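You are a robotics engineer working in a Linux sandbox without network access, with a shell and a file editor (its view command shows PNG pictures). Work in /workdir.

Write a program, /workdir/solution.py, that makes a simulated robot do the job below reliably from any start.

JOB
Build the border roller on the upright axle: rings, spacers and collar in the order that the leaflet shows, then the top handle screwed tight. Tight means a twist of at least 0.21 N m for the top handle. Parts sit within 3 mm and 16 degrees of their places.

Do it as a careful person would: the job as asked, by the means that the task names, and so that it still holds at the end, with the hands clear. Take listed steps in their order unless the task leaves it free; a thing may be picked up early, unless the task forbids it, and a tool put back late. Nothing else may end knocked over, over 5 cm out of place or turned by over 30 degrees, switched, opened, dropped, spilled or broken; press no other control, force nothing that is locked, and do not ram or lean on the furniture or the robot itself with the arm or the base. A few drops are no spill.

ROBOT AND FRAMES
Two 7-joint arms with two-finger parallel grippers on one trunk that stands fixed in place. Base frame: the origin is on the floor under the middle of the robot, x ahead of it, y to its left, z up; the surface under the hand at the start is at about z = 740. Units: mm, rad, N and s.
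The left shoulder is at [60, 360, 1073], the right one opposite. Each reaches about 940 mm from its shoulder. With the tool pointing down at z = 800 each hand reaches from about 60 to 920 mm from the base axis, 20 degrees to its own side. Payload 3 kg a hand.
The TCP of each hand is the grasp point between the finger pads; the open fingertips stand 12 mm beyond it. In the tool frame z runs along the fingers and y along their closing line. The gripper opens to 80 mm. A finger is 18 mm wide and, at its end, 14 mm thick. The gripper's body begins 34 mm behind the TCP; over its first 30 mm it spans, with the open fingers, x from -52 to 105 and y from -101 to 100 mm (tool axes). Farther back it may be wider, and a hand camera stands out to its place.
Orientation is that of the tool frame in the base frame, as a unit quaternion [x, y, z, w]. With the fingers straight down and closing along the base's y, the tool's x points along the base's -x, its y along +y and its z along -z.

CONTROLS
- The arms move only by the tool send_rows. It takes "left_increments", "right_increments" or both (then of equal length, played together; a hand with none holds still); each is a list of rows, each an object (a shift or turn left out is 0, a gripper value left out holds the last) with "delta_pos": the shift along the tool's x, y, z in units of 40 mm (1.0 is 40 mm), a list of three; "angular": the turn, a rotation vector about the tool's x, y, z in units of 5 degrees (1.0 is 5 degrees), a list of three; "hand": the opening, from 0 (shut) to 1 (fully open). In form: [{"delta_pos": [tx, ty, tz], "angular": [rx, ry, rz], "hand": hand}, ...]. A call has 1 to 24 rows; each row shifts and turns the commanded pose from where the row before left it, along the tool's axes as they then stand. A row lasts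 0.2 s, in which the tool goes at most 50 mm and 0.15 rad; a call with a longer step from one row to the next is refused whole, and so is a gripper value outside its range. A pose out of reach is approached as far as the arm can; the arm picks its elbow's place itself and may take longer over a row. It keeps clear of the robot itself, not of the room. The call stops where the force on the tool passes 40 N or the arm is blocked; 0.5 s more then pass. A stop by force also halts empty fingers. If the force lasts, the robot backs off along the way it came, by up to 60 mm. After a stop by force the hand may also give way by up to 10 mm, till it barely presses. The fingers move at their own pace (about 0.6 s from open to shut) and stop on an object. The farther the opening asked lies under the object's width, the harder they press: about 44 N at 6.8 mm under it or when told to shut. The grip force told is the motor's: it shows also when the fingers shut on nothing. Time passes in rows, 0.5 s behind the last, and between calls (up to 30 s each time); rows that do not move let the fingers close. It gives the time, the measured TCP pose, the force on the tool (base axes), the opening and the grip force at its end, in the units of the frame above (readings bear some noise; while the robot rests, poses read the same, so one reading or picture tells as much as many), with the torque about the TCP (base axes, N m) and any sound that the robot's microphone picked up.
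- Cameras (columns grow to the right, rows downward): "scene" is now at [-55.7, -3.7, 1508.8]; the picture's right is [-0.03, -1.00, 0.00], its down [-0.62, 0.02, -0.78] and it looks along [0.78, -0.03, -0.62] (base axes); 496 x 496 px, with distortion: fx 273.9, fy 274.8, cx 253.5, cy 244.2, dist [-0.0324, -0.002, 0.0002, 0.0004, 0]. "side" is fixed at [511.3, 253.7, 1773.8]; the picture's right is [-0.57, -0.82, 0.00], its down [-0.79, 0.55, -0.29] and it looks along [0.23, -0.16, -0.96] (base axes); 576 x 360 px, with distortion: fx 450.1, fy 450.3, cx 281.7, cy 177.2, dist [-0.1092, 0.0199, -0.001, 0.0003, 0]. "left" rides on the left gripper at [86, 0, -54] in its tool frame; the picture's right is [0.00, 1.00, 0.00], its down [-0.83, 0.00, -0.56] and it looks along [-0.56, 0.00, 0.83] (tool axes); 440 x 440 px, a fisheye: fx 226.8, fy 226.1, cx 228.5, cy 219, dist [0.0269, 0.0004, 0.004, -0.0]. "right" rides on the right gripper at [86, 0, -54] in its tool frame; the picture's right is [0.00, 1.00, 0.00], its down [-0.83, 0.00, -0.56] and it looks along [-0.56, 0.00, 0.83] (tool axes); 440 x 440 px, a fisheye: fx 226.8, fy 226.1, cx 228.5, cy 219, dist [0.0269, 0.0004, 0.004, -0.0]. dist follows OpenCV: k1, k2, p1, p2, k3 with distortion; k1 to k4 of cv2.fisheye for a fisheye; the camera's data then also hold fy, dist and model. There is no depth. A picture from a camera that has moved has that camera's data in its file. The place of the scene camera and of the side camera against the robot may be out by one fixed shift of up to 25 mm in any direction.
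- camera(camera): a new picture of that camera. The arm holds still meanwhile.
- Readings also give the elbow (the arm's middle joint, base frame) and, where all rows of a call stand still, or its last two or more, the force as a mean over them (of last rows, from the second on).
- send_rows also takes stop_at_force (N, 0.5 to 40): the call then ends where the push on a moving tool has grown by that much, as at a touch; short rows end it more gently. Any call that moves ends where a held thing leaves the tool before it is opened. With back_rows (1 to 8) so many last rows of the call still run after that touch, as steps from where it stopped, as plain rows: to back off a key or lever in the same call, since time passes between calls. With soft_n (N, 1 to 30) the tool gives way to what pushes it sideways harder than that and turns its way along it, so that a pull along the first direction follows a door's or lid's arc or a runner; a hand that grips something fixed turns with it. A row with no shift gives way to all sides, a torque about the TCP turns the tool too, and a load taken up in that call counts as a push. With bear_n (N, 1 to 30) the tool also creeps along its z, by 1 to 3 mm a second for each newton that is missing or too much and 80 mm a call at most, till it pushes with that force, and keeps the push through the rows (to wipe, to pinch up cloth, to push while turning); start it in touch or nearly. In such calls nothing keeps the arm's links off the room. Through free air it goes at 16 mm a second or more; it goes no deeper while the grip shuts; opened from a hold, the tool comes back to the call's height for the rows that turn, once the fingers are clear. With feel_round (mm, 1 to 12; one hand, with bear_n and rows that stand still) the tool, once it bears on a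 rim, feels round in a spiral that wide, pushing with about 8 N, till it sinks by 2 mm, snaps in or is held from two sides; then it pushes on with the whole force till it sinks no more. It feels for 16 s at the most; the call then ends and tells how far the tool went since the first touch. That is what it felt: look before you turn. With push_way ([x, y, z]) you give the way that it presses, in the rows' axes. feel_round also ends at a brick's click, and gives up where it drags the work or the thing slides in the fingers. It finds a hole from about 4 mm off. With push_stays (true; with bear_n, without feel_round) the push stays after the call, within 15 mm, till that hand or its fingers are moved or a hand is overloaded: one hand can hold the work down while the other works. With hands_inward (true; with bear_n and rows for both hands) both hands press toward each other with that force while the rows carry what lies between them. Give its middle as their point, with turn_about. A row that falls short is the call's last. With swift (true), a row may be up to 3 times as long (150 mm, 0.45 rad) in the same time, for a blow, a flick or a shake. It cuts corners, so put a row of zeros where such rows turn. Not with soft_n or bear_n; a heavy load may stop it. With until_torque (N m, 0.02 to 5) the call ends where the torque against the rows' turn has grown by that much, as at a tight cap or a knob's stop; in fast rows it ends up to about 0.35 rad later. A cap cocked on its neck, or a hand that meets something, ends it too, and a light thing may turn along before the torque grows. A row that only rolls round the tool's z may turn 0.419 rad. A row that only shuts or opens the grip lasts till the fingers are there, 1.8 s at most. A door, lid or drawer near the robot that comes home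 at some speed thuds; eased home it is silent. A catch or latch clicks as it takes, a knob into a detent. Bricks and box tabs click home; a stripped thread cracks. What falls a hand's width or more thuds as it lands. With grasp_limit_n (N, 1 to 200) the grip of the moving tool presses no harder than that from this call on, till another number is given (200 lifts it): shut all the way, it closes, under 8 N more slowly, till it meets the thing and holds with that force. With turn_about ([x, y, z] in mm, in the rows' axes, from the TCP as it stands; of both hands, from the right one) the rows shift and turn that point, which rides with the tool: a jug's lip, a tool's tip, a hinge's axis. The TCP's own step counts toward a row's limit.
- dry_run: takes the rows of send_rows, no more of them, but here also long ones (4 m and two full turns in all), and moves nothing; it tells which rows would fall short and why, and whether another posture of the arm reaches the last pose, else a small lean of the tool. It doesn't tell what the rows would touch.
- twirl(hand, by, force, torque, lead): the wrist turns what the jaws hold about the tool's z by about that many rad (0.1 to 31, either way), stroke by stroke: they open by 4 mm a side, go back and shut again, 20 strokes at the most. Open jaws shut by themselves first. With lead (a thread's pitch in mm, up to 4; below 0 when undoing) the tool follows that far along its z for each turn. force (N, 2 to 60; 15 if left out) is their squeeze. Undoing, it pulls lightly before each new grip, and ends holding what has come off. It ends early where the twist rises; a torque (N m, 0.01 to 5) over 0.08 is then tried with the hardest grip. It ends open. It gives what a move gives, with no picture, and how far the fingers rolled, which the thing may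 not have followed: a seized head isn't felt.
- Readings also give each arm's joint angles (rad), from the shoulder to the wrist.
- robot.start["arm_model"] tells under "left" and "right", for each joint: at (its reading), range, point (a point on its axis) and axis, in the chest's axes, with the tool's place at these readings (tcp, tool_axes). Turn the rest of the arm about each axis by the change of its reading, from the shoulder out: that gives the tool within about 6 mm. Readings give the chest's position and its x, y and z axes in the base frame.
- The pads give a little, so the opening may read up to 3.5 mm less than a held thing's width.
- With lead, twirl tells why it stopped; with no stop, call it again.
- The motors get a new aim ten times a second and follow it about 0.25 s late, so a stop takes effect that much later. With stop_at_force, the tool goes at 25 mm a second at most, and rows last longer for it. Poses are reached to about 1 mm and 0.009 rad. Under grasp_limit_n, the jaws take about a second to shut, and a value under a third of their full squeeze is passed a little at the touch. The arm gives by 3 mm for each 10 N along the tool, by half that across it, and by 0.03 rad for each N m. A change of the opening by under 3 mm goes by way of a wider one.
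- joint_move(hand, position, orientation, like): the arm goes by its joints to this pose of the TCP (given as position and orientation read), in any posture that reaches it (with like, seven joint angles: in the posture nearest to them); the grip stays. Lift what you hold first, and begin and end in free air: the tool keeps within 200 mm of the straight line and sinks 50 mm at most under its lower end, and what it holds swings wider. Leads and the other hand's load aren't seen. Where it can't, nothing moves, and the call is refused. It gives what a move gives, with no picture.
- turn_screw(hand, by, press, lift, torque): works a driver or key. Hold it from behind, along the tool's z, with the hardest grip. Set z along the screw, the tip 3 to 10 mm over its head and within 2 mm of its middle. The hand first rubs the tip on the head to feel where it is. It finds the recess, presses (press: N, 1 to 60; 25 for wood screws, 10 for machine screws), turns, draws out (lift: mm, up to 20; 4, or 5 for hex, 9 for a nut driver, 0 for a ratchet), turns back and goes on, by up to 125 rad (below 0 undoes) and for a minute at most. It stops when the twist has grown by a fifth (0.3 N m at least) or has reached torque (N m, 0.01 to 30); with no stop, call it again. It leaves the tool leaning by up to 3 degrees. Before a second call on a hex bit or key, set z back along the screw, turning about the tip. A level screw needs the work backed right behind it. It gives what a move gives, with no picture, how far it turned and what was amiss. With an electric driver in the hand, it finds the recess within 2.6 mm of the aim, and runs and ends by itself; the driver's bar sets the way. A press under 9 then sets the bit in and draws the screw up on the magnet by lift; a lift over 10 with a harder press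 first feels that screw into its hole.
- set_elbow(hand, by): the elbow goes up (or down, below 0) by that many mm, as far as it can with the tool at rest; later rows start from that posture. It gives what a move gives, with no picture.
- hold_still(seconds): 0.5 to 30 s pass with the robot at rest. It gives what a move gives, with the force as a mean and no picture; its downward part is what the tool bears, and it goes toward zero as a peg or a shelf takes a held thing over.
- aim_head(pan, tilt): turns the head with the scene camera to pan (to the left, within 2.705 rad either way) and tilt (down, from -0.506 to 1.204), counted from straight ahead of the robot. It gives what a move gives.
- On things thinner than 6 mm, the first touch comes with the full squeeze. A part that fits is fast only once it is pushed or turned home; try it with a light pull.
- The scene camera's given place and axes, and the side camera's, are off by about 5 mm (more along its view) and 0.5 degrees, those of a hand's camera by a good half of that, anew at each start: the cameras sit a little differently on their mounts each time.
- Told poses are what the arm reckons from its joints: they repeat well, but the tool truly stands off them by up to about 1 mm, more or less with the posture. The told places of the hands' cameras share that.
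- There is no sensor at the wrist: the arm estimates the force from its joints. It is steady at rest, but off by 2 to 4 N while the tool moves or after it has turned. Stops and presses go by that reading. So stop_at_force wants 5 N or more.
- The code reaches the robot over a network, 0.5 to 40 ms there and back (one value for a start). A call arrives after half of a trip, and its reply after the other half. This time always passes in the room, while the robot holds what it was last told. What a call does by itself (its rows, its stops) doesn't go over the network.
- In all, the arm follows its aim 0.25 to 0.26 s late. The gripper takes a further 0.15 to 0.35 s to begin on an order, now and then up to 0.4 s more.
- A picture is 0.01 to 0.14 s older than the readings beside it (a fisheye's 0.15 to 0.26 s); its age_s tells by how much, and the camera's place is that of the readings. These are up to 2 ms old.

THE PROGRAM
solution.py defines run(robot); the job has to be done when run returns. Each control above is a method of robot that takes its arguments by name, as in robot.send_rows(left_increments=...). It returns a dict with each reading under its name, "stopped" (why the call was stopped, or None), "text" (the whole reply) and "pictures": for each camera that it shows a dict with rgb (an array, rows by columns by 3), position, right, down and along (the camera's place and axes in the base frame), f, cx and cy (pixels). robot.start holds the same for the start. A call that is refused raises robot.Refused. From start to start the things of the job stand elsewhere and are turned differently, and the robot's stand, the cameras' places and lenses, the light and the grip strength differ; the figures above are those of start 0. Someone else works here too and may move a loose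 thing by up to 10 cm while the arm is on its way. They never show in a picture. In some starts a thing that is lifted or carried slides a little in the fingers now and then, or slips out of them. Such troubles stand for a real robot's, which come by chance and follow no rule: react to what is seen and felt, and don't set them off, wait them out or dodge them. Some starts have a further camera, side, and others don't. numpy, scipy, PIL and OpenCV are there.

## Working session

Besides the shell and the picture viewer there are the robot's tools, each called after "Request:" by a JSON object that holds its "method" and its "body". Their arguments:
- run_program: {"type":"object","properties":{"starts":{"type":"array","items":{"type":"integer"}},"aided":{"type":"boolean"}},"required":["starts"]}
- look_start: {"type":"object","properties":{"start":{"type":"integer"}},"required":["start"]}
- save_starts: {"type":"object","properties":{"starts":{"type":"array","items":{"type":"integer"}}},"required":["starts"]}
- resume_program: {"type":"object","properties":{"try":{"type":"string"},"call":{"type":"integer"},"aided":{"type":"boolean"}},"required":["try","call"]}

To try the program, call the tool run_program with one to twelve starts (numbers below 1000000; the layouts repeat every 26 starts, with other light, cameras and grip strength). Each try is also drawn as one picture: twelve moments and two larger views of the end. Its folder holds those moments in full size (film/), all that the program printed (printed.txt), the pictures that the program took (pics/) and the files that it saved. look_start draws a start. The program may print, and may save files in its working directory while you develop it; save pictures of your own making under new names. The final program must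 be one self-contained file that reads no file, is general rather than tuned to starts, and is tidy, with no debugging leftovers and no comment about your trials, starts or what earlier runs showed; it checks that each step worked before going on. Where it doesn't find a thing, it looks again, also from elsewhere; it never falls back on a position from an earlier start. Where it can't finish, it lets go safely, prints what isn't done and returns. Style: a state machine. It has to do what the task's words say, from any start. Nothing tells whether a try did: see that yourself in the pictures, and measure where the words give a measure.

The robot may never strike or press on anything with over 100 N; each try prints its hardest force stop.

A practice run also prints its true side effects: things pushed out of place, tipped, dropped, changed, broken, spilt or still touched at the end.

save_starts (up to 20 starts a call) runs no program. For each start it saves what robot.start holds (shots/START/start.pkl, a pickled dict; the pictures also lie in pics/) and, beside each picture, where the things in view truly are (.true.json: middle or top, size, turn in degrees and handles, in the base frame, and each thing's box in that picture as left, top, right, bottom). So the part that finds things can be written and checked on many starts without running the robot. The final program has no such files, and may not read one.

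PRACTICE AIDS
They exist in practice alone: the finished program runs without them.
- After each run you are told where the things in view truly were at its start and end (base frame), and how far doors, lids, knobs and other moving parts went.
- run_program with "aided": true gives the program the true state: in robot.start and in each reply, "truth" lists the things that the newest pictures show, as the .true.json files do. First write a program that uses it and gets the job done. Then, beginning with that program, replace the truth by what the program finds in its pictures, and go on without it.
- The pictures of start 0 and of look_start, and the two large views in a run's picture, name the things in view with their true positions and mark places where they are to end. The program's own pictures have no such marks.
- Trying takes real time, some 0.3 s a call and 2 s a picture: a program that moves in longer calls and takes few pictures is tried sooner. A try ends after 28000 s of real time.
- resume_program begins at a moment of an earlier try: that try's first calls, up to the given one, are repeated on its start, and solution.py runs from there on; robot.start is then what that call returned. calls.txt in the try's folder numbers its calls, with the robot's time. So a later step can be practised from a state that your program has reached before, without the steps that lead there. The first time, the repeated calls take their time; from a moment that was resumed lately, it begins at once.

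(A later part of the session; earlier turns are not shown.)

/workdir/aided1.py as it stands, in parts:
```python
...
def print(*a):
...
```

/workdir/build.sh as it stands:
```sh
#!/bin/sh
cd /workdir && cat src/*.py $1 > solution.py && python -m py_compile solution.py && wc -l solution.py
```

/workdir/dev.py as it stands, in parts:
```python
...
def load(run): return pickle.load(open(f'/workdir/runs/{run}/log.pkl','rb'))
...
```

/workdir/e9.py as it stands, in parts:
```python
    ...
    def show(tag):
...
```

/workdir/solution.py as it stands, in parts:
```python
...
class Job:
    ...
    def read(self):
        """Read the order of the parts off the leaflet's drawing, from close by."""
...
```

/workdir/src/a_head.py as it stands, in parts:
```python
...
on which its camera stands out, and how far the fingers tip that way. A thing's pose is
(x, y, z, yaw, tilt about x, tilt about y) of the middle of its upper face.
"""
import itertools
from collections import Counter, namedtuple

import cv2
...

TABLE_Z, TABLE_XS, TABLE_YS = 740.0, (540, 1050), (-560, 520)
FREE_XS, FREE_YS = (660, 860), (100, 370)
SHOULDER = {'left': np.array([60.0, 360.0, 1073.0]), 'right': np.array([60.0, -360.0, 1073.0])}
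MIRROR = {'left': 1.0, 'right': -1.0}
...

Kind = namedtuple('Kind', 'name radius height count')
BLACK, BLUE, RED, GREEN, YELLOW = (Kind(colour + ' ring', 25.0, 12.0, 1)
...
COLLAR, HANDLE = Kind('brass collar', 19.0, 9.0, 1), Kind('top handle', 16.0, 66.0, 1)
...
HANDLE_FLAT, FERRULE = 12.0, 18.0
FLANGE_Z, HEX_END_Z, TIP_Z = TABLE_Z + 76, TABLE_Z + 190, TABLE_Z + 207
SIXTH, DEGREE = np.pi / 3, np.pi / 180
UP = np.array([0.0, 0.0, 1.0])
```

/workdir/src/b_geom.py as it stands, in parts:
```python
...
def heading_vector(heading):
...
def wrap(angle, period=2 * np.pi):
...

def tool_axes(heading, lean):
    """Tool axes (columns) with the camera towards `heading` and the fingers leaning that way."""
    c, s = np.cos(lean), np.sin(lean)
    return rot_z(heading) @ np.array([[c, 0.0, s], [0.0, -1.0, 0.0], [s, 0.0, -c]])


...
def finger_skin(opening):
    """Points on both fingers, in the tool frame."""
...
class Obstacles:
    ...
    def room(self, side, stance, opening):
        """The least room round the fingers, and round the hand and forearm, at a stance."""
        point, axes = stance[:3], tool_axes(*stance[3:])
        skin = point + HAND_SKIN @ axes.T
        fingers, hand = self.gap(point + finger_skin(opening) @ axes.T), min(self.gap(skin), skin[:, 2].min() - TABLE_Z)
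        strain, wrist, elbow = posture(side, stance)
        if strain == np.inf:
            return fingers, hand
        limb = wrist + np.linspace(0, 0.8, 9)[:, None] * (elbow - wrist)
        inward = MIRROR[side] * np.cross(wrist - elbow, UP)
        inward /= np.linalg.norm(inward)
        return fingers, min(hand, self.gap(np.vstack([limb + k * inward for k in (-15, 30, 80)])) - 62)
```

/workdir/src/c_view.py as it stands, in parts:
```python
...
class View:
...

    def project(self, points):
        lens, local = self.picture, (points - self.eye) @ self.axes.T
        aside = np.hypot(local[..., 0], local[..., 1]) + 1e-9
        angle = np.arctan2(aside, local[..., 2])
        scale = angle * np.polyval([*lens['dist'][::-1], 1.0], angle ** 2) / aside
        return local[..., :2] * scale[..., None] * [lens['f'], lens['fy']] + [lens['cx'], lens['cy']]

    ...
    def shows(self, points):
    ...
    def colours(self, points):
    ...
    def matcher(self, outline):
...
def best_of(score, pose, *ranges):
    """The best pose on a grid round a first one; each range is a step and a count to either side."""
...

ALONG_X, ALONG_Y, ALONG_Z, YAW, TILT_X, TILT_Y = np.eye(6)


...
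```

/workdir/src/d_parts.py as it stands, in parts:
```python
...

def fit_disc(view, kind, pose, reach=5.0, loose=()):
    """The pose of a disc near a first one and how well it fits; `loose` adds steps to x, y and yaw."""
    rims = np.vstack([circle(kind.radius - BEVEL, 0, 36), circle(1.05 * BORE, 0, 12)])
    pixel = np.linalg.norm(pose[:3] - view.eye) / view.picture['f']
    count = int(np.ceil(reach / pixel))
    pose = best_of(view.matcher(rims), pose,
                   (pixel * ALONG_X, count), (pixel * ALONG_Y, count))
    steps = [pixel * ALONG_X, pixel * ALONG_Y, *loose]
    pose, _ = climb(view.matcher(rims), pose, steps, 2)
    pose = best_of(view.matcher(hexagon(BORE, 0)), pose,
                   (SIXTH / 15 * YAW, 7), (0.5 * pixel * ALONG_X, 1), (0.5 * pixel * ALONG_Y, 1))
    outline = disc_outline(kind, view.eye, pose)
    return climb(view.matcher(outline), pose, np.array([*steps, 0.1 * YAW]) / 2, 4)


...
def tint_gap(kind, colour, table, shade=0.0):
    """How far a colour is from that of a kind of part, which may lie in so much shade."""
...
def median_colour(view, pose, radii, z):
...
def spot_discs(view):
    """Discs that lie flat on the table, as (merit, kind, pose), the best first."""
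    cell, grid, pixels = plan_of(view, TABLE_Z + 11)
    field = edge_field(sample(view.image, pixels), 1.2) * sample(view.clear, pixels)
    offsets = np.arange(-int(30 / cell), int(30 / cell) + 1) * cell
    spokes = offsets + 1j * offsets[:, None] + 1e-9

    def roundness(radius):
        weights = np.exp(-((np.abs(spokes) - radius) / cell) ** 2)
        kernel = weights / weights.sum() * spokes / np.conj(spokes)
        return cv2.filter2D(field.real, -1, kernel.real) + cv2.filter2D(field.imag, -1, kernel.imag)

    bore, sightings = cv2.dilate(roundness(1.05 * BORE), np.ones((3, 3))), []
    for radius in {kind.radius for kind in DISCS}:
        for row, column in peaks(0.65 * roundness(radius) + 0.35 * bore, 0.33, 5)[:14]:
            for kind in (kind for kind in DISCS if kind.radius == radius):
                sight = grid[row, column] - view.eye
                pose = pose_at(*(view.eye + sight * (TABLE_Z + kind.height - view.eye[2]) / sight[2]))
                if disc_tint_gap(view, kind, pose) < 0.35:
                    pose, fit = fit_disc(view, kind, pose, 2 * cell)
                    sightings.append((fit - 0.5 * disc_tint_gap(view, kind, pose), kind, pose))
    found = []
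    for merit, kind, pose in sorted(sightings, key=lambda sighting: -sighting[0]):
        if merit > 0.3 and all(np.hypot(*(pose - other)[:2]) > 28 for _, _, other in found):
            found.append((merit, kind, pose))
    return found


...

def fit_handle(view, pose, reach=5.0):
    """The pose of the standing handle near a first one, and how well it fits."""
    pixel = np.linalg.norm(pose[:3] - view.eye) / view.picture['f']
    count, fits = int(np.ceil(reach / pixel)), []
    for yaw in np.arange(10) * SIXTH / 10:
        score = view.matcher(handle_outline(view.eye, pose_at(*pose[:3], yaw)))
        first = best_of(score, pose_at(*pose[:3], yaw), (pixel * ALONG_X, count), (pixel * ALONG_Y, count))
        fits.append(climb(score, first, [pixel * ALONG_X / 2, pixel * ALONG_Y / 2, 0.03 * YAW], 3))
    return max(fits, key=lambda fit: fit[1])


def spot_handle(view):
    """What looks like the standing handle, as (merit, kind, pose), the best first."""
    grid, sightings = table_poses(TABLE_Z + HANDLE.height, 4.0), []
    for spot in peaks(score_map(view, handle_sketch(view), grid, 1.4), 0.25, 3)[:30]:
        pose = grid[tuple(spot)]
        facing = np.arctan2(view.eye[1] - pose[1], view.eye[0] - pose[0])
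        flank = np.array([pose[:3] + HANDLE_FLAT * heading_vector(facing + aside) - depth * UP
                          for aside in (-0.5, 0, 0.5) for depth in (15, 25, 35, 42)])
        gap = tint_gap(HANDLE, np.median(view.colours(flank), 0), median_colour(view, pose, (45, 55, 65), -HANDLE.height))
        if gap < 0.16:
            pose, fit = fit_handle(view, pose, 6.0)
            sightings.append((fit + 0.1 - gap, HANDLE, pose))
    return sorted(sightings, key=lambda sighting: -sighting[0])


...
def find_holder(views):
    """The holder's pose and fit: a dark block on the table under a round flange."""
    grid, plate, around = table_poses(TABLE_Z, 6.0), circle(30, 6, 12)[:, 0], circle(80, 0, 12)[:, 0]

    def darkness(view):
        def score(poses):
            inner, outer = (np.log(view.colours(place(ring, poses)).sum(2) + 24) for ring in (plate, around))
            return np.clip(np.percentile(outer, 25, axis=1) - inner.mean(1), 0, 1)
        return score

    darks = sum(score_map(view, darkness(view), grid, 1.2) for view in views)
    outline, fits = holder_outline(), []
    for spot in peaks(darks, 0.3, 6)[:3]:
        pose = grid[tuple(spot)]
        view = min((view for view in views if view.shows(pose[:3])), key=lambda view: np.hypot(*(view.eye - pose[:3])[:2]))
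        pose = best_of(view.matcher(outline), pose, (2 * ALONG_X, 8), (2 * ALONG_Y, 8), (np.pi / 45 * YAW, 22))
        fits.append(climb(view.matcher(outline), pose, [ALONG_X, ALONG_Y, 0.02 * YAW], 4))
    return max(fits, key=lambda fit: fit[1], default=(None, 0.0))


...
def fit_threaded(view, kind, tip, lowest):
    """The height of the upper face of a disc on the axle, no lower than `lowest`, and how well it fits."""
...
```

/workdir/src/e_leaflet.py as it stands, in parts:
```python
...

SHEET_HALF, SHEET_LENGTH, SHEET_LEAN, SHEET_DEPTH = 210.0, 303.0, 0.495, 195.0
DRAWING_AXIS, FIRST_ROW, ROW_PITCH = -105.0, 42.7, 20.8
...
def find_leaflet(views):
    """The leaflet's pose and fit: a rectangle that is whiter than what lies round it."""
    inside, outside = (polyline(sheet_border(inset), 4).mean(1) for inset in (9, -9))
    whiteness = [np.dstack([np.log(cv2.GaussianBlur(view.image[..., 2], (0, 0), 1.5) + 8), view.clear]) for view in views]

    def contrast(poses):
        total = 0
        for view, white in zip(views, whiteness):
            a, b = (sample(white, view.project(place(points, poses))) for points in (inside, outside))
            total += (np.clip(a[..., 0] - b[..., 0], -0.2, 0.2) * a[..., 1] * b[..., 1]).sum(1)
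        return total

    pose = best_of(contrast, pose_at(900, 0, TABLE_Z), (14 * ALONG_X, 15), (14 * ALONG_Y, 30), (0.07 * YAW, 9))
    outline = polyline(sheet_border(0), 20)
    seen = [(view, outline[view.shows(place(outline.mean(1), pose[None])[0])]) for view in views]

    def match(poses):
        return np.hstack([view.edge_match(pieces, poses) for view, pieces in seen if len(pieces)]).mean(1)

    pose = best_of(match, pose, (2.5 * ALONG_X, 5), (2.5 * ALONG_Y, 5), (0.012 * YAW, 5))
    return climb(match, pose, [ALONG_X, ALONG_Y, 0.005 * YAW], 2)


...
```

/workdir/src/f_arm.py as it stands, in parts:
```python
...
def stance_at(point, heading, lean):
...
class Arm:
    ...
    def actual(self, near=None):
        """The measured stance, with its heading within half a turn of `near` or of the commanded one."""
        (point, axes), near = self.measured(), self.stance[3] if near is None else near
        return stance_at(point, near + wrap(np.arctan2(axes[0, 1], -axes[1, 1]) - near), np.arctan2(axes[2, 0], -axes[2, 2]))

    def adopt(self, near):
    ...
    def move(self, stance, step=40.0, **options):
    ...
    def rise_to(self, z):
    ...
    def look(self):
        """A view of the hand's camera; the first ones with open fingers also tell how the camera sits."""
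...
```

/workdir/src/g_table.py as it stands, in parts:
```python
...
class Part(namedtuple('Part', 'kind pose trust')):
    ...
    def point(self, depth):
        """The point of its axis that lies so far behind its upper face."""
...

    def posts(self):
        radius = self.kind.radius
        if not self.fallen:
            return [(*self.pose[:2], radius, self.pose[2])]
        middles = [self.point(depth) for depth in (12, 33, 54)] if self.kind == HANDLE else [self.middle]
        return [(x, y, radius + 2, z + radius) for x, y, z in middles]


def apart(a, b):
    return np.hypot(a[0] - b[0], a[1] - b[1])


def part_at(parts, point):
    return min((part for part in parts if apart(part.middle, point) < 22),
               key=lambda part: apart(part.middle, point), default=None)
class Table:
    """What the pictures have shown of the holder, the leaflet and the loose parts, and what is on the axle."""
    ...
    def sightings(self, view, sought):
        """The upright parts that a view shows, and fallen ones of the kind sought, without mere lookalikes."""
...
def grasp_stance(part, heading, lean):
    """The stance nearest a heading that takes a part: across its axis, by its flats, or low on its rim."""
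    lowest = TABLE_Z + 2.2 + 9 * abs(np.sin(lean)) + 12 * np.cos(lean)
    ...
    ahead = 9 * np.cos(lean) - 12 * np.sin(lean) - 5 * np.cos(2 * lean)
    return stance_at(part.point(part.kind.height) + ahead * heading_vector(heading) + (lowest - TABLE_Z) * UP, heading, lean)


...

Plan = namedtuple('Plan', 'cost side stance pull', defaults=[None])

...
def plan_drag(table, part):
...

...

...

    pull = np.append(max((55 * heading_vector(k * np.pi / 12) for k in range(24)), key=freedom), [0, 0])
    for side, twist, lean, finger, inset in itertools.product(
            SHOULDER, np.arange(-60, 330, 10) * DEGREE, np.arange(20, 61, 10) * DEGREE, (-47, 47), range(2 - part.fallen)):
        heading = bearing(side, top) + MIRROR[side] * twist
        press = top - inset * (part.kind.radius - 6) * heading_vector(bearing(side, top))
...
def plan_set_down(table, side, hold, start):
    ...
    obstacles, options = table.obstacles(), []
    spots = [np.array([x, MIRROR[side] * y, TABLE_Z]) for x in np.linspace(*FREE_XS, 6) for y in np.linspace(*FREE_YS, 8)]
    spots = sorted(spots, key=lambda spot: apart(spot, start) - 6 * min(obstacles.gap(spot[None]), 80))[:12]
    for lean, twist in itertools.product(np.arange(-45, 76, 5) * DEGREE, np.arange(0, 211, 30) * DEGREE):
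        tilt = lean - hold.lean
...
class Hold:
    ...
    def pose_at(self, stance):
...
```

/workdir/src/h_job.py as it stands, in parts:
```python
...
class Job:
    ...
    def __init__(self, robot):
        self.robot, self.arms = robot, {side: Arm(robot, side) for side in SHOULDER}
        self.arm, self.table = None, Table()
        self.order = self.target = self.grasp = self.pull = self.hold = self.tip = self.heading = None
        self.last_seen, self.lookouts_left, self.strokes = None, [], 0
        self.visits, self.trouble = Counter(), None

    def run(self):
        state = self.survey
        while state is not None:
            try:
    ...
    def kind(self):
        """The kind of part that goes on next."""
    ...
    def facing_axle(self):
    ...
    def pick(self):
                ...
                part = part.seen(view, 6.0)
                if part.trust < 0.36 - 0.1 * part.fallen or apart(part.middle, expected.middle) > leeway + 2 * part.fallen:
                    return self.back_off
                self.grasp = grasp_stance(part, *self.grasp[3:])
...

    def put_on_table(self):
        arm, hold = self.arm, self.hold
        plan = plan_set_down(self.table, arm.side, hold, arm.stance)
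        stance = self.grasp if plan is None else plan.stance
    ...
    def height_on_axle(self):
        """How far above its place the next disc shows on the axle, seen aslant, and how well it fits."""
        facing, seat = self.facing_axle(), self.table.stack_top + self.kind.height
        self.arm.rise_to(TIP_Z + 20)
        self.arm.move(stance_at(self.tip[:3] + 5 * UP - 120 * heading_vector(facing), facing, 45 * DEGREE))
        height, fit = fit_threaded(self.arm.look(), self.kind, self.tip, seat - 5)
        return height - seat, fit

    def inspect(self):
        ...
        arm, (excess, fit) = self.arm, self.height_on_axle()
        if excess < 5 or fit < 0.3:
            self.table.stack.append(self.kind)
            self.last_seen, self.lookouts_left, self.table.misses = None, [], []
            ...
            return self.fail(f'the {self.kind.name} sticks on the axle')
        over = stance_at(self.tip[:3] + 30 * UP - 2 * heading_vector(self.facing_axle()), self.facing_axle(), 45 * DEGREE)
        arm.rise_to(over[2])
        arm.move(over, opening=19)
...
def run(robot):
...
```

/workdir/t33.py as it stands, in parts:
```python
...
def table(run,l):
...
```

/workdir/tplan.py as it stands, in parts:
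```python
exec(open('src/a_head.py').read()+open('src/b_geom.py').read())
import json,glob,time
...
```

```bash
cd /workdir && ./build.sh && cat > lint.py <<'E'
import ast,re,collections
src=open('solution.py').read(); tree=ast.parse(src)
loads=collections.Counter(n.id for n in ast.walk(tree) if isinstance(n,ast.Name) and isinstance(n.ctx,ast.Load))
attrs=collections.Counter(n.attr for n in ast.walk(tree) if isinstance(n,ast.Attribute) and isinstance(n.ctx,ast.Load))
for n in tree.body:
    names=[]
    if isinstance(n,(ast.FunctionDef,ast.ClassDef)): names=[n.name]
    elif isinstance(n,ast.Assign): names=[x.id for t in n.targets for x in ast.walk(t) if isinstance(x,ast.Name)]
    elif isinstance(n,(ast.Import,ast.ImportFrom)): names=[a.asname or a.name for a in n.names]
    for x in names:
        if not loads[x] and x!='run': print('unused global',x)
    if isinstance(n,ast.ClassDef):
        for m in n.body:
            if isinstance(m,ast.FunctionDef) and not attrs[m.name] and m.name!='__init__': print('unused method',n.name,m.name)
for n in ast.walk(tree):
    if isinstance(n,ast.Attribute) and isinstance(n.ctx,ast.Store) and not attrs[n.attr]: print('unused attr',n.attr,n.lineno)
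    if isinstance(n,ast.FunctionDef):
        st={x.id for x in ast.walk(n) if isinstance(x,ast.Name) and isinstance(x.ctx,ast.Store)}|{a.arg for a in n.args.args}
        ld={x.id for x in ast.walk(n) if isinstance(x,ast.Name) and isinstance(x.ctx,ast.Load)}
        for x in st-ld-{'_','self'}: print('unused local',n.name,x)
        if not ast.get_docstring(n) and n.end_lineno-n.lineno>4 and n.name!='__init__' and n.col_offset<8: print('no doc',n.name,n.lineno)
for i,l in enumerate(src.split('\n'),1):
    if len(l)>120: print('long',i,len(l))
E
python lint.py; cat mock.py | head -80
```

```text
1571 solution.py
unused global ALONG_Z
no doc project 189
no doc score 594
no doc contrast 674
no doc posts 878
no doc run 1173
no doc put_on_table 1353
long 453 122
long 519 123
long 672 122
long 762 125
long 992 125
long 1066 123
long 1086 122
long 1332 123
long 1463 122
"""Kinematic stand-in with truth-based perception: catches logic errors and shows the paths. usage: mock.py START [trouble..]"""
import sys,json,pickle,glob,os,time
import numpy as np
from scipy.spatial.transform import Rotation as Ro
os.makedirs('/tmp/mock',exist_ok=True); os.chdir('/tmp/mock')
G={}
for f in sorted(glob.glob('/workdir/src/*.py')): exec(compile(open(f).read(),f,'exec'),G)
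globals().update({k:v for k,v in G.items() if not k.startswith('__') and k!='run'})
NAMES={'line':BLACK,'wave':BLUE,'dot p':RED,'diamond':GREEN,'bar p':YELLOW,'short sp':SHORT,'long sp':LONG,'collar':COLLAR,'top handle':HANDLE}
ORDER=[BLACK,SHORT,BLUE,LONG,RED,LONG,GREEN,SHORT,YELLOW,COLLAR]
class Bot:
    class Refused(Exception): pass
    def __init__(s,n,trouble):
        s.start=pickle.load(open(f'/workdir/shots/{n}/start.pkl','rb')); s.r={k:v for k,v in s.start.items() if k!='pictures'}
        T={}
        for f in glob.glob(f'/workdir/shots/{n}/pics/*.true.json'):
            j=json.load(open(f)); j=j if isinstance(j,list) else j.get('things',j)
            for t in j: T[t['name'],tuple(t['centre'])]=t
        s.parts=[]; s.leaf=pose_at(1000,100,740)
        for t in T.values():
            k=[v for a,v in NAMES.items() if a in t['name']]
            if 'leaf' in t['name']: y=np.radians(t['yaw']+90); s.leaf=pose_at(*(np.array([*t['centre'][:2],740])-96*heading_vector(y)),y)
            elif k: s.parts.append([k[0],pose_at(*t['centre'][:2],740+k[0].height,np.radians(t['yaw']))])
        s.cmd={k:[np.array(s.r[k+'_position']),Ro.from_quat(s.r[k+'_orientation']).as_matrix()] for k in SHOULDER}
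        s.held=None; s.top=816; s.turned=0; s.trouble=trouble; s.calls=0; s.worst=99; s.bad=0; s.lifted=0
    def send_rows(s,**k):
        side='left' if 'left_increments' in k else 'right'; rows=k[side+'_increments']; assert 1<=len(rows)<=24; p,R=s.cmd[side]; s.r=dict(s.r,stopped=None); s.calls+=1
        for row in rows:
            d=np.array(row.get('delta_pos',[0,0,0]))*40; a=np.radians(np.array(row.get('angular',[0,0,0]))*5)
            assert np.linalg.norm(d)<=50 and np.linalg.norm(a)<=0.15,(d,a)
            p0,R0=p,R; p=p+R@d; R=R@Ro.from_rotvec(a).as_matrix(); s.r['time_s']=round(s.r['time_s']+max(.2,np.linalg.norm(d)/25*('stop_at_force' in k)),1)
            dh=wrap(np.arctan2(R[0,1],-R[1,1])-np.arctan2(R0[0,1],-R0[1,1]))
            if s.held:
                q=s.held[1]; q[:3]=p+R@s.off; q[3]+=dh; foot=q[2]-s.held[0].height
                stop=(938 if s.held[0]==HANDLE else s.top) if apart(q,(777,10))<3 else 947 if apart(q,(777,10))<20 else 740
                if foot<stop-.01 and 'stop_at_force' in k: p=p+(stop-foot)*UP; q[2]+=stop-foot; s.r['stopped']='force'; break
                if s.held[0]==HANDLE and foot<940 and stop==938:
                    s.turned-=dh
                    if s.turned>24.3*SIXTH: s.r[side+'_gripper_width']=26
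                if 'slip' in s.trouble and foot>900: s.trouble.remove('slip'); q[:3]=[700,-150,740+s.held[0].height]; s.held=None; s.r[side+'_gripper_width']=0; s.r['stopped']='left'; break
            if 'hand' in row:
                w=row['hand']*80; assert 0<=w<=80
                if w<1:
                    c=[x for x in s.parts if np.linalg.norm(x[1][:3]-p)<26 and (x[1][2]<830 or x[0]==HANDLE)]
                    if c: s.held=c[0]; s.off=R.T@(c[0][1][:3]-p); w=23.7 if c[0][0]==HANDLE else 2*c[0][0].radius-1
                elif s.held:
                    q=s.held[1]
                    if apart(q,(777,10))<4 and s.held[0]!=HANDLE: s.drop=max(getattr(s,'drop',0),q[2]-s.held[0].height-s.top); s.top+=s.held[0].height; q[2]=s.top
                    s.held=None
                s.r[side+'_gripper_width']=w
            if 'move' in s.trouble and not s.held:
                c=[x for x in s.parts if np.linalg.norm(x[1][:3]-p)<35]
                if c: s.trouble.remove('move'); c[0][1][:2]+=[-30,40]
            J=G['_JOB'][0]; A=J.arms[side]; st=stance_at(p,A.stance[3]+wrap(np.arctan2(R[0,1],-R[1,1])-A.stance[3]),np.arctan2(R[2,0],-R[2,2]))
            if G['_JOB'][1] in('carry','hover','read','search','finish','inspect','aim'):
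                ob=Obstacles(J.table.fixtures()+[(*x[1][:2],x[0].radius,x[1][2]) for x in s.parts if x is not s.held and apart(x[1],(777,10))>5],s.leaf)
                m=min(ob.room(side,st,s.r[side+'_gripper_width']))
                if m<s.worst and p[2]>775: s.worst=m; s.where=(G['_JOB'][1],st[:3].round())
                if len(rows)<12 and posture(side,st)[0]==np.inf: s.bad+=1
        s.cmd[side]=[p,R]; s.r[side+'_position']=p.round(1).tolist(); s.r[side+'_orientation']=Ro.from_matrix(R).as_quat().tolist(); s.r['time_s']+=.5
        return s.r
    def hold_still(s,seconds): s.r=dict(s.r,time_s=s.r['time_s']+seconds); s.calls+=1; return s.r
    def camera(s,camera):
        p,R=s.cmd[camera]; P=dict(s.start['pictures'][camera]); P.update(position=p+R@[86,0,-54],right=R@[0,1,0],down=R@[-.829,0,-.559],along=R@[-.559,0,.829]); s.calls+=1
        return dict(pictures={camera:P})
def patch(B):
    def vis(v,x): return v.shows(x[1][:3]) and apart(x[1],v.eye)<1.2*(v.eye[2]-x[1][2]) and x[1][2]<830 and x is not B.held
    def near(v,k,pose,*a):
        x=min(B.parts,key=lambda x:np.linalg.norm(x[1][:3]-pose[:3])); return (x[1].copy(),.7) if apart(x[1],pose)<8 else (pose,.1)
    G.update(camera_shift=lambda *a:(np.zeros(3),.9),find_leaflet=lambda V:(B.leaf,.7),find_holder=lambda V:(pose_at(777,10,740),.6),read_order=lambda *a:list(ORDER),
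      spot_discs=lambda v:[(.7,x[0],x[1].copy()) for x in B.parts if x[0]!=HANDLE and vis(v,x)],spot_handle=lambda v:[(.5,x[0],x[1].copy()) for x in B.parts if x[0]==HANDLE and vis(v,x)],
      fit_disc=near,fit_handle=lambda v,p,r:near(v,0,p),fit_held=near,bore_yaw=lambda v,p:p[3],fit_tip=lambda v,t:(t,.8),fit_threaded=lambda v,k,t,low:(B.top,.7),spot_fallen=lambda *a:[])
B=Bot(int(sys.argv[1]),sys.argv[2:]); patch(B)
exec(compile(open('/workdir/devtail.py').read(),'devtail','exec'),G)
G['_LOG']=type('L',(list,),{'append':lambda s,x:None})(); G['pickle']=type('P',(),{'dump':staticmethod(lambda *a:None)})
G['run'](B); print(sys.argv[1],len(B.parts),'parts; time',round(B.r['time_s']),'calls',B.calls,'worst',round(B.worst),B.where,'infeasible rows',B.bad,'drop',round(B.drop))
```

```bash
cd /workdir && mkdir -p bak && cp -r src bak/src_0535 && cat > ed.py <<'E'
def sub(f, *pairs):
    p='/workdir/src/'+f; s=open(p).read()
    for a,b in pairs:
        assert s.count(a)==1,(f,a,s.count(a))
        s=s.replace(a,b)
    open(p,'w').write(s)
E
cat > /tmp/t.py <<'E'
import sys; sys.path.insert(0,'/workdir')
from ed import sub
sub('a_head.py',
('''(x, y, z, yaw, tilt about x, tilt about y) of the middle of its upper face.
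"""''','''(x, y, z, yaw, tilt about x, tilt about y) of the middle of its upper face.

Everything is found with the hands' cameras, by fitting the edges of its known shape. `Job`, at the
end of the file, is the state machine.
"""'''),
('''TABLE_Z, TABLE_XS, TABLE_YS = 740.0, (540, 1050), (-560, 520)
FREE_XS, FREE_YS = (660, 860), (100, 370)
SHOULDER''','''# The part of the table that is searched, and the part, on either side, where a thing may be set down.
TABLE_Z, TABLE_XS, TABLE_YS = 740.0, (540, 1050), (-560, 520)
FREE_XS, FREE_YS = (660, 860), (100, 370)

# The build of the arms.
SHOULDER'''),
('''Kind = namedtuple''','''# The build of the parts and of the axle, a hexagonal shaft with a threaded tip over a flange.
Kind = namedtuple'''),
('''TABLE_Z + 207
SIXTH''','''TABLE_Z + 207

SIXTH'''))
sub('b_geom.py',
('''        fingers, hand = self.gap(point + finger_skin(opening) @ axes.T), min(self.gap(skin), skin[:, 2].min() - TABLE_Z)
''','''        fingers = self.gap(point + finger_skin(opening) @ axes.T)
        hand = min(self.gap(skin), skin[:, 2].min() - TABLE_Z)
'''))
sub('c_view.py',
('''ALONG_X, ALONG_Y, ALONG_Z, YAW, TILT_X, TILT_Y = np.eye(6)
''','''# Unit steps of a pose.
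ALONG_X, ALONG_Y, _, YAW, TILT_X, TILT_Y = np.eye(6)
'''),
('''    def project(self, points):
''','''    def project(self, points):
        """The (column, row) at which points of the base frame show."""
'''))
sub('d_parts.py',
('''    pose = best_of(view.matcher(rims), pose,
                   (pixel * ALONG_X, count), (pixel * ALONG_Y, count))
    steps = [pixel * ALONG_X, pixel * ALONG_Y, *loose]
''','''    steps = [pixel * ALONG_X, pixel * ALONG_Y]
    pose = best_of(view.matcher(rims), pose, *((step, count) for step in steps))
'''),
('''def fit_disc(view, kind, pose, reach=5.0, loose=()):
    """The pose of a disc near a first one and how well it fits; `loose` adds steps to x, y and yaw."""''',
'''def fit_disc(view, kind, pose, reach):
    """The pose of a flat-lying disc within reach of a first one, and how well it fits."""'''),
('''def fit_handle(view, pose, reach=5.0):
    """The pose of the standing handle near a first one, and how well it fits."""''',
'''def fit_handle(view, pose, reach):
    """The pose of the standing handle within reach of a first one, and how well it fits."""'''),
('''        gap = tint_gap(HANDLE, np.median(view.colours(flank), 0), median_colour(view, pose, (45, 55, 65), -HANDLE.height))
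''','''        table = median_colour(view, pose, (45, 55, 65), -HANDLE.height)
        gap = tint_gap(HANDLE, np.median(view.colours(flank), 0), table)
'''),
('''        view = min((view for view in views if view.shows(pose[:3])), key=lambda view: np.hypot(*(view.eye - pose[:3])[:2]))
''','''        view = min((view for view in views if view.shows(pose[:3])), key=lambda view: apart(view.eye, pose))
'''),
('''all(np.hypot(*(pose - other)[:2]) > 28 for''','''all(apart(pose, other) > 28 for'''))
sub('b_geom.py',
('''def tool_axes(heading, lean):''','''def apart(a, b):
    """The level distance between two points, poses or stances."""
    return np.hypot(a[0] - b[0], a[1] - b[1])


def tool_axes(heading, lean):'''))
sub('e_leaflet.py',
('''    whiteness = [np.dstack([np.log(cv2.GaussianBlur(view.image[..., 2], (0, 0), 1.5) + 8), view.clear]) for view in views]
''','''    whiteness = [np.dstack([np.log(cv2.GaussianBlur(view.image[..., 2], (0, 0), 1.5) + 8), view.clear])
                 for view in views]
'''),
('''    pose = best_of(contrast, pose_at(900, 0, TABLE_Z), (14 * ALONG_X, 15), (14 * ALONG_Y, 30), (0.07 * YAW, 9))
''','''    far_half = pose_at(900, 0, TABLE_Z)
    pose = best_of(contrast, far_half, (14 * ALONG_X, 15), (14 * ALONG_Y, 30), (0.07 * YAW, 9))
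'''),
('''SHEET_HALF, SHEET_LENGTH''','''# The sheet leans back on its stand. Its drawing shows the discs side-on, as a column of coloured bars.
SHEET_HALF, SHEET_LENGTH''') if False else ('''SHEET_HALF, SHEET_LENGTH, SHEET_LEAN, SHEET_DEPTH =''','''# The sheet leans back on its stand. Its drawing shows the discs side-on, as a column of coloured bars.
SHEET_HALF, SHEET_LENGTH, SHEET_LEAN, SHEET_DEPTH ='''))
sub('f_arm.py',
('''        return stance_at(point, near + wrap(np.arctan2(axes[0, 1], -axes[1, 1]) - near), np.arctan2(axes[2, 0], -axes[2, 2]))
''','''        heading, lean = np.arctan2(axes[0, 1], -axes[1, 1]), np.arctan2(axes[2, 0], -axes[2, 2])
        return stance_at(point, near + wrap(heading - near), lean)
'''))
sub('g_table.py',
('''def apart(a, b):
    return np.hypot(a[0] - b[0], a[1] - b[1])


''',''),
('''    def posts(self):
''','''    def posts(self):
        """The room that it takes up, as posts."""
'''),
('''    return stance_at(part.point(part.kind.height) + ahead * heading_vector(heading) + (lowest - TABLE_Z) * UP, heading, lean)
''','''    point = part.point(part.kind.height) + ahead * heading_vector(heading) + (lowest - TABLE_Z) * UP
    return stance_at(point, heading, lean)
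'''),
('''    for side, twist, lean, finger, inset in itertools.product(
            SHOULDER, np.arange(-60, 330, 10) * DEGREE, np.arange(20, 61, 10) * DEGREE, (-47, 47), range(2 - part.fallen)):
''','''    twists, leans = np.arange(-60, 330, 10) * DEGREE, np.arange(20, 61, 10) * DEGREE
    insets = (0,) if part.fallen else (0, 1)
    for side, twist, lean, finger, inset in itertools.product(SHOULDER, twists, leans, (-47, 47), insets):
'''),
('''    spots = [np.array([x, MIRROR[side] * y, TABLE_Z]) for x in np.linspace(*FREE_XS, 6) for y in np.linspace(*FREE_YS, 8)]
''','''    spots = [np.array([x, MIRROR[side] * y, TABLE_Z])
             for x in np.linspace(*FREE_XS, 6) for y in np.linspace(*FREE_YS, 8)]
'''),
('''Plan = namedtuple(''','''# A way to get at a part: a grasp at the stance or, with a pull, a drag from there.
Plan = namedtuple('''))
sub('h_job.py',
('''                if part.trust < 0.36 - 0.1 * part.fallen or apart(part.middle, expected.middle) > leeway + 2 * part.fallen:
''','''                moved = apart(part.middle, expected.middle) > leeway + 2 * part.fallen
                if moved or part.trust < 0.36 - 0.1 * part.fallen:
'''),
('''        facing, seat = self.facing_axle(), self.table.stack_top + self.kind.height
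        self.arm.rise_to(TIP_Z + 20)
        self.arm.move(stance_at(self.tip[:3] + 5 * UP - 120 * heading_vector(facing), facing, 45 * DEGREE))
        height, fit = fit_threaded(self.arm.look(), self.kind, self.tip, seat - 5)
        return height - seat, fit
''','''        seat, sightings = self.table.stack_top + self.kind.height, []
        self.arm.rise_to(TIP_Z + 20)
        for facing in self.facing_axle() + np.array([0, self.arm.mirror * 25 * DEGREE]):
            self.arm.move(stance_at(self.tip[:3] + 5 * UP - 120 * heading_vector(facing), facing, 45 * DEGREE))
            height, fit = fit_threaded(self.arm.look(), self.kind, self.tip, seat - 5)
            sightings.append((height - seat, fit))
            if fit > 0.42:
                break
        return max(sightings, key=lambda sighting: sighting[1])
'''),
('''        if excess < 5 or fit < 0.3:
            self.table.stack''','''        if fit < 0.3:
            return self.recover
        if excess < 5:
            self.table.stack'''),
('''        over = stance_at(self.tip[:3] + 30 * UP - 2 * heading_vector(self.facing_axle()), self.facing_axle(), 45 * DEGREE)
''','''        facing = self.facing_axle()
        over = stance_at(self.tip[:3] + 30 * UP - 2 * heading_vector(facing), facing, 45 * DEGREE)
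'''),
('''    def put_on_table(self):
''','''    def put_on_table(self):
        """Set the held part down on a free spot, or else where it was taken from."""
'''),
('''    def run(self):
        state''','''    def run(self):
        """Go from state to state; a refused call ends the job safely."""
        state'''),
('''        self.arm, self.table = None, Table()
        self.order = self.target = self.grasp = self.pull = self.hold = self.tip = self.heading = None
        self.last_seen, self.lookouts_left, self.strokes = None, [], 0
        self.visits, self.trouble = Counter(), None
''','''        self.arm = None                                 # the arm at work
        self.table, self.order = Table(), None          # what lies where, and the leaflet's order of the discs
        self.tip, self.heading = None, None             # the axle's tip, and the hand's heading over it
        self.target = self.grasp = self.pull = None     # the part to fetch, and how
        self.hold = None                                # how that part sits in the hand
        self.last_seen, self.lookouts_left = None, []   # where to look for it if it is missing
        self.strokes, self.visits, self.trouble = 0, Counter(), None
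'''))
E
python /tmp/t.py && ./build.sh && python lint.py; grep -n "fit_disc(\|fit_handle(" src/*.py; for s in 3 8 24; do python mock.py $s slip move; done
```

```text
1605 solution.py
unused global _
no doc score 610
no doc contrast 692
src/d_parts.py:19:def fit_disc(view, kind, pose, reach):
src/d_parts.py:93:                    pose, fit = fit_disc(view, kind, pose, 2 * cell)
src/d_parts.py:136:def fit_handle(view, pose, reach):
src/d_parts.py:158:            pose, fit = fit_handle(view, pose, 6.0)
src/g_table.py:30:            found = fit_handle(view, self.pose, reach)
src/g_table.py:32:            found = fit_disc(view, self.kind, self.pose, reach)
src/h_job.py:363:        pose, fit = fit_handle(arm.look(), self.seated_handle(), 2.0)
Done: the roller is built and its handle is tight.
ODD 0:pick>back_off 0:carry>recover
3 11 parts; time 535 calls 442 worst 6 ('inspect', array([775.,  10., 913.])) infeasible rows 0 drop 62
Done: the roller is built and its handle is tight.
ODD 0:pick>back_off 0:carry>recover 0:choose>search
8 11 parts; time 531 calls 444 worst 5 ('carry', array([881., -91., 776.])) infeasible rows 0 drop 68
Done: the roller is built and its handle is tight.
ODD 0:pick>back_off 0:carry>recover 0:choose>search
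24 11 parts; time 577 calls 456 worst 4 ('inspect', array([775.,  10., 883.])) infeasible rows 0 drop 68
```

```bash
cd /workdir && cat > t40.py <<'E'
import glob,json,numpy as np
rng=np.random.default_rng(0); R=[]
for n in range(26):
    T={}
    for f in glob.glob(f'shots/{n}/pics/*.true.json'):
        j=json.load(open(f)); j=j if isinstance(j,list) else j.get('things',j)
        for t in j: T[t['name'],tuple(t['centre'])]=t
    P=np.array([t['centre'][:2] for t in T.values() if any(a in t['name'] for a in('patt','spacer','collar','top handle')) and t['centre'][2]<800])
    R.append(P)
P=np.vstack(R); print(P.shape,P.min(0),P.max(0))
def reach(p): return np.minimum(np.hypot(p[...,0]-60,p[...,1]-360),np.hypot(p[...,0]-60,p[...,1]+360))
print(np.percentile(reach(P),[50,80,90,95,99,100]))
a=rng.uniform(0,6.283,(200,len(P))); r=rng.uniform(50,100,a.shape)
Q=P+np.stack([r*np.cos(a),r*np.sin(a)],-1); d=reach(Q)
for lim in (870,886,900,920,935,950): print(lim,(d>lim).mean())
print('x<575',(Q[...,0]<575).mean())
E
python t40.py
```

```text
(286, 2) [ 589. -388.] [919. 397.]
[698.5305947  779.62362714 809.98713548 843.12296051 869.86397333
 884.46707118]
870 0.044405594405594405
886 0.029667832167832166
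900 0.02027972027972028
920 0.009895104895104895
935 0.004405594405594406
950 0.0017132867132867134
x<575 0.05019230769230769
```

```bash
cd /workdir && ./build.sh devtail.py; head -5 runs/024_start104/calls.txt; grep -c . runs/024_start104/calls.txt
```

```text
1678 solution.py
1 4.0 s send_rows
2 7.9 s send_rows
3 8.9 s hold_still
4 8.9 s camera
5 10.7 s send_rows
423
```

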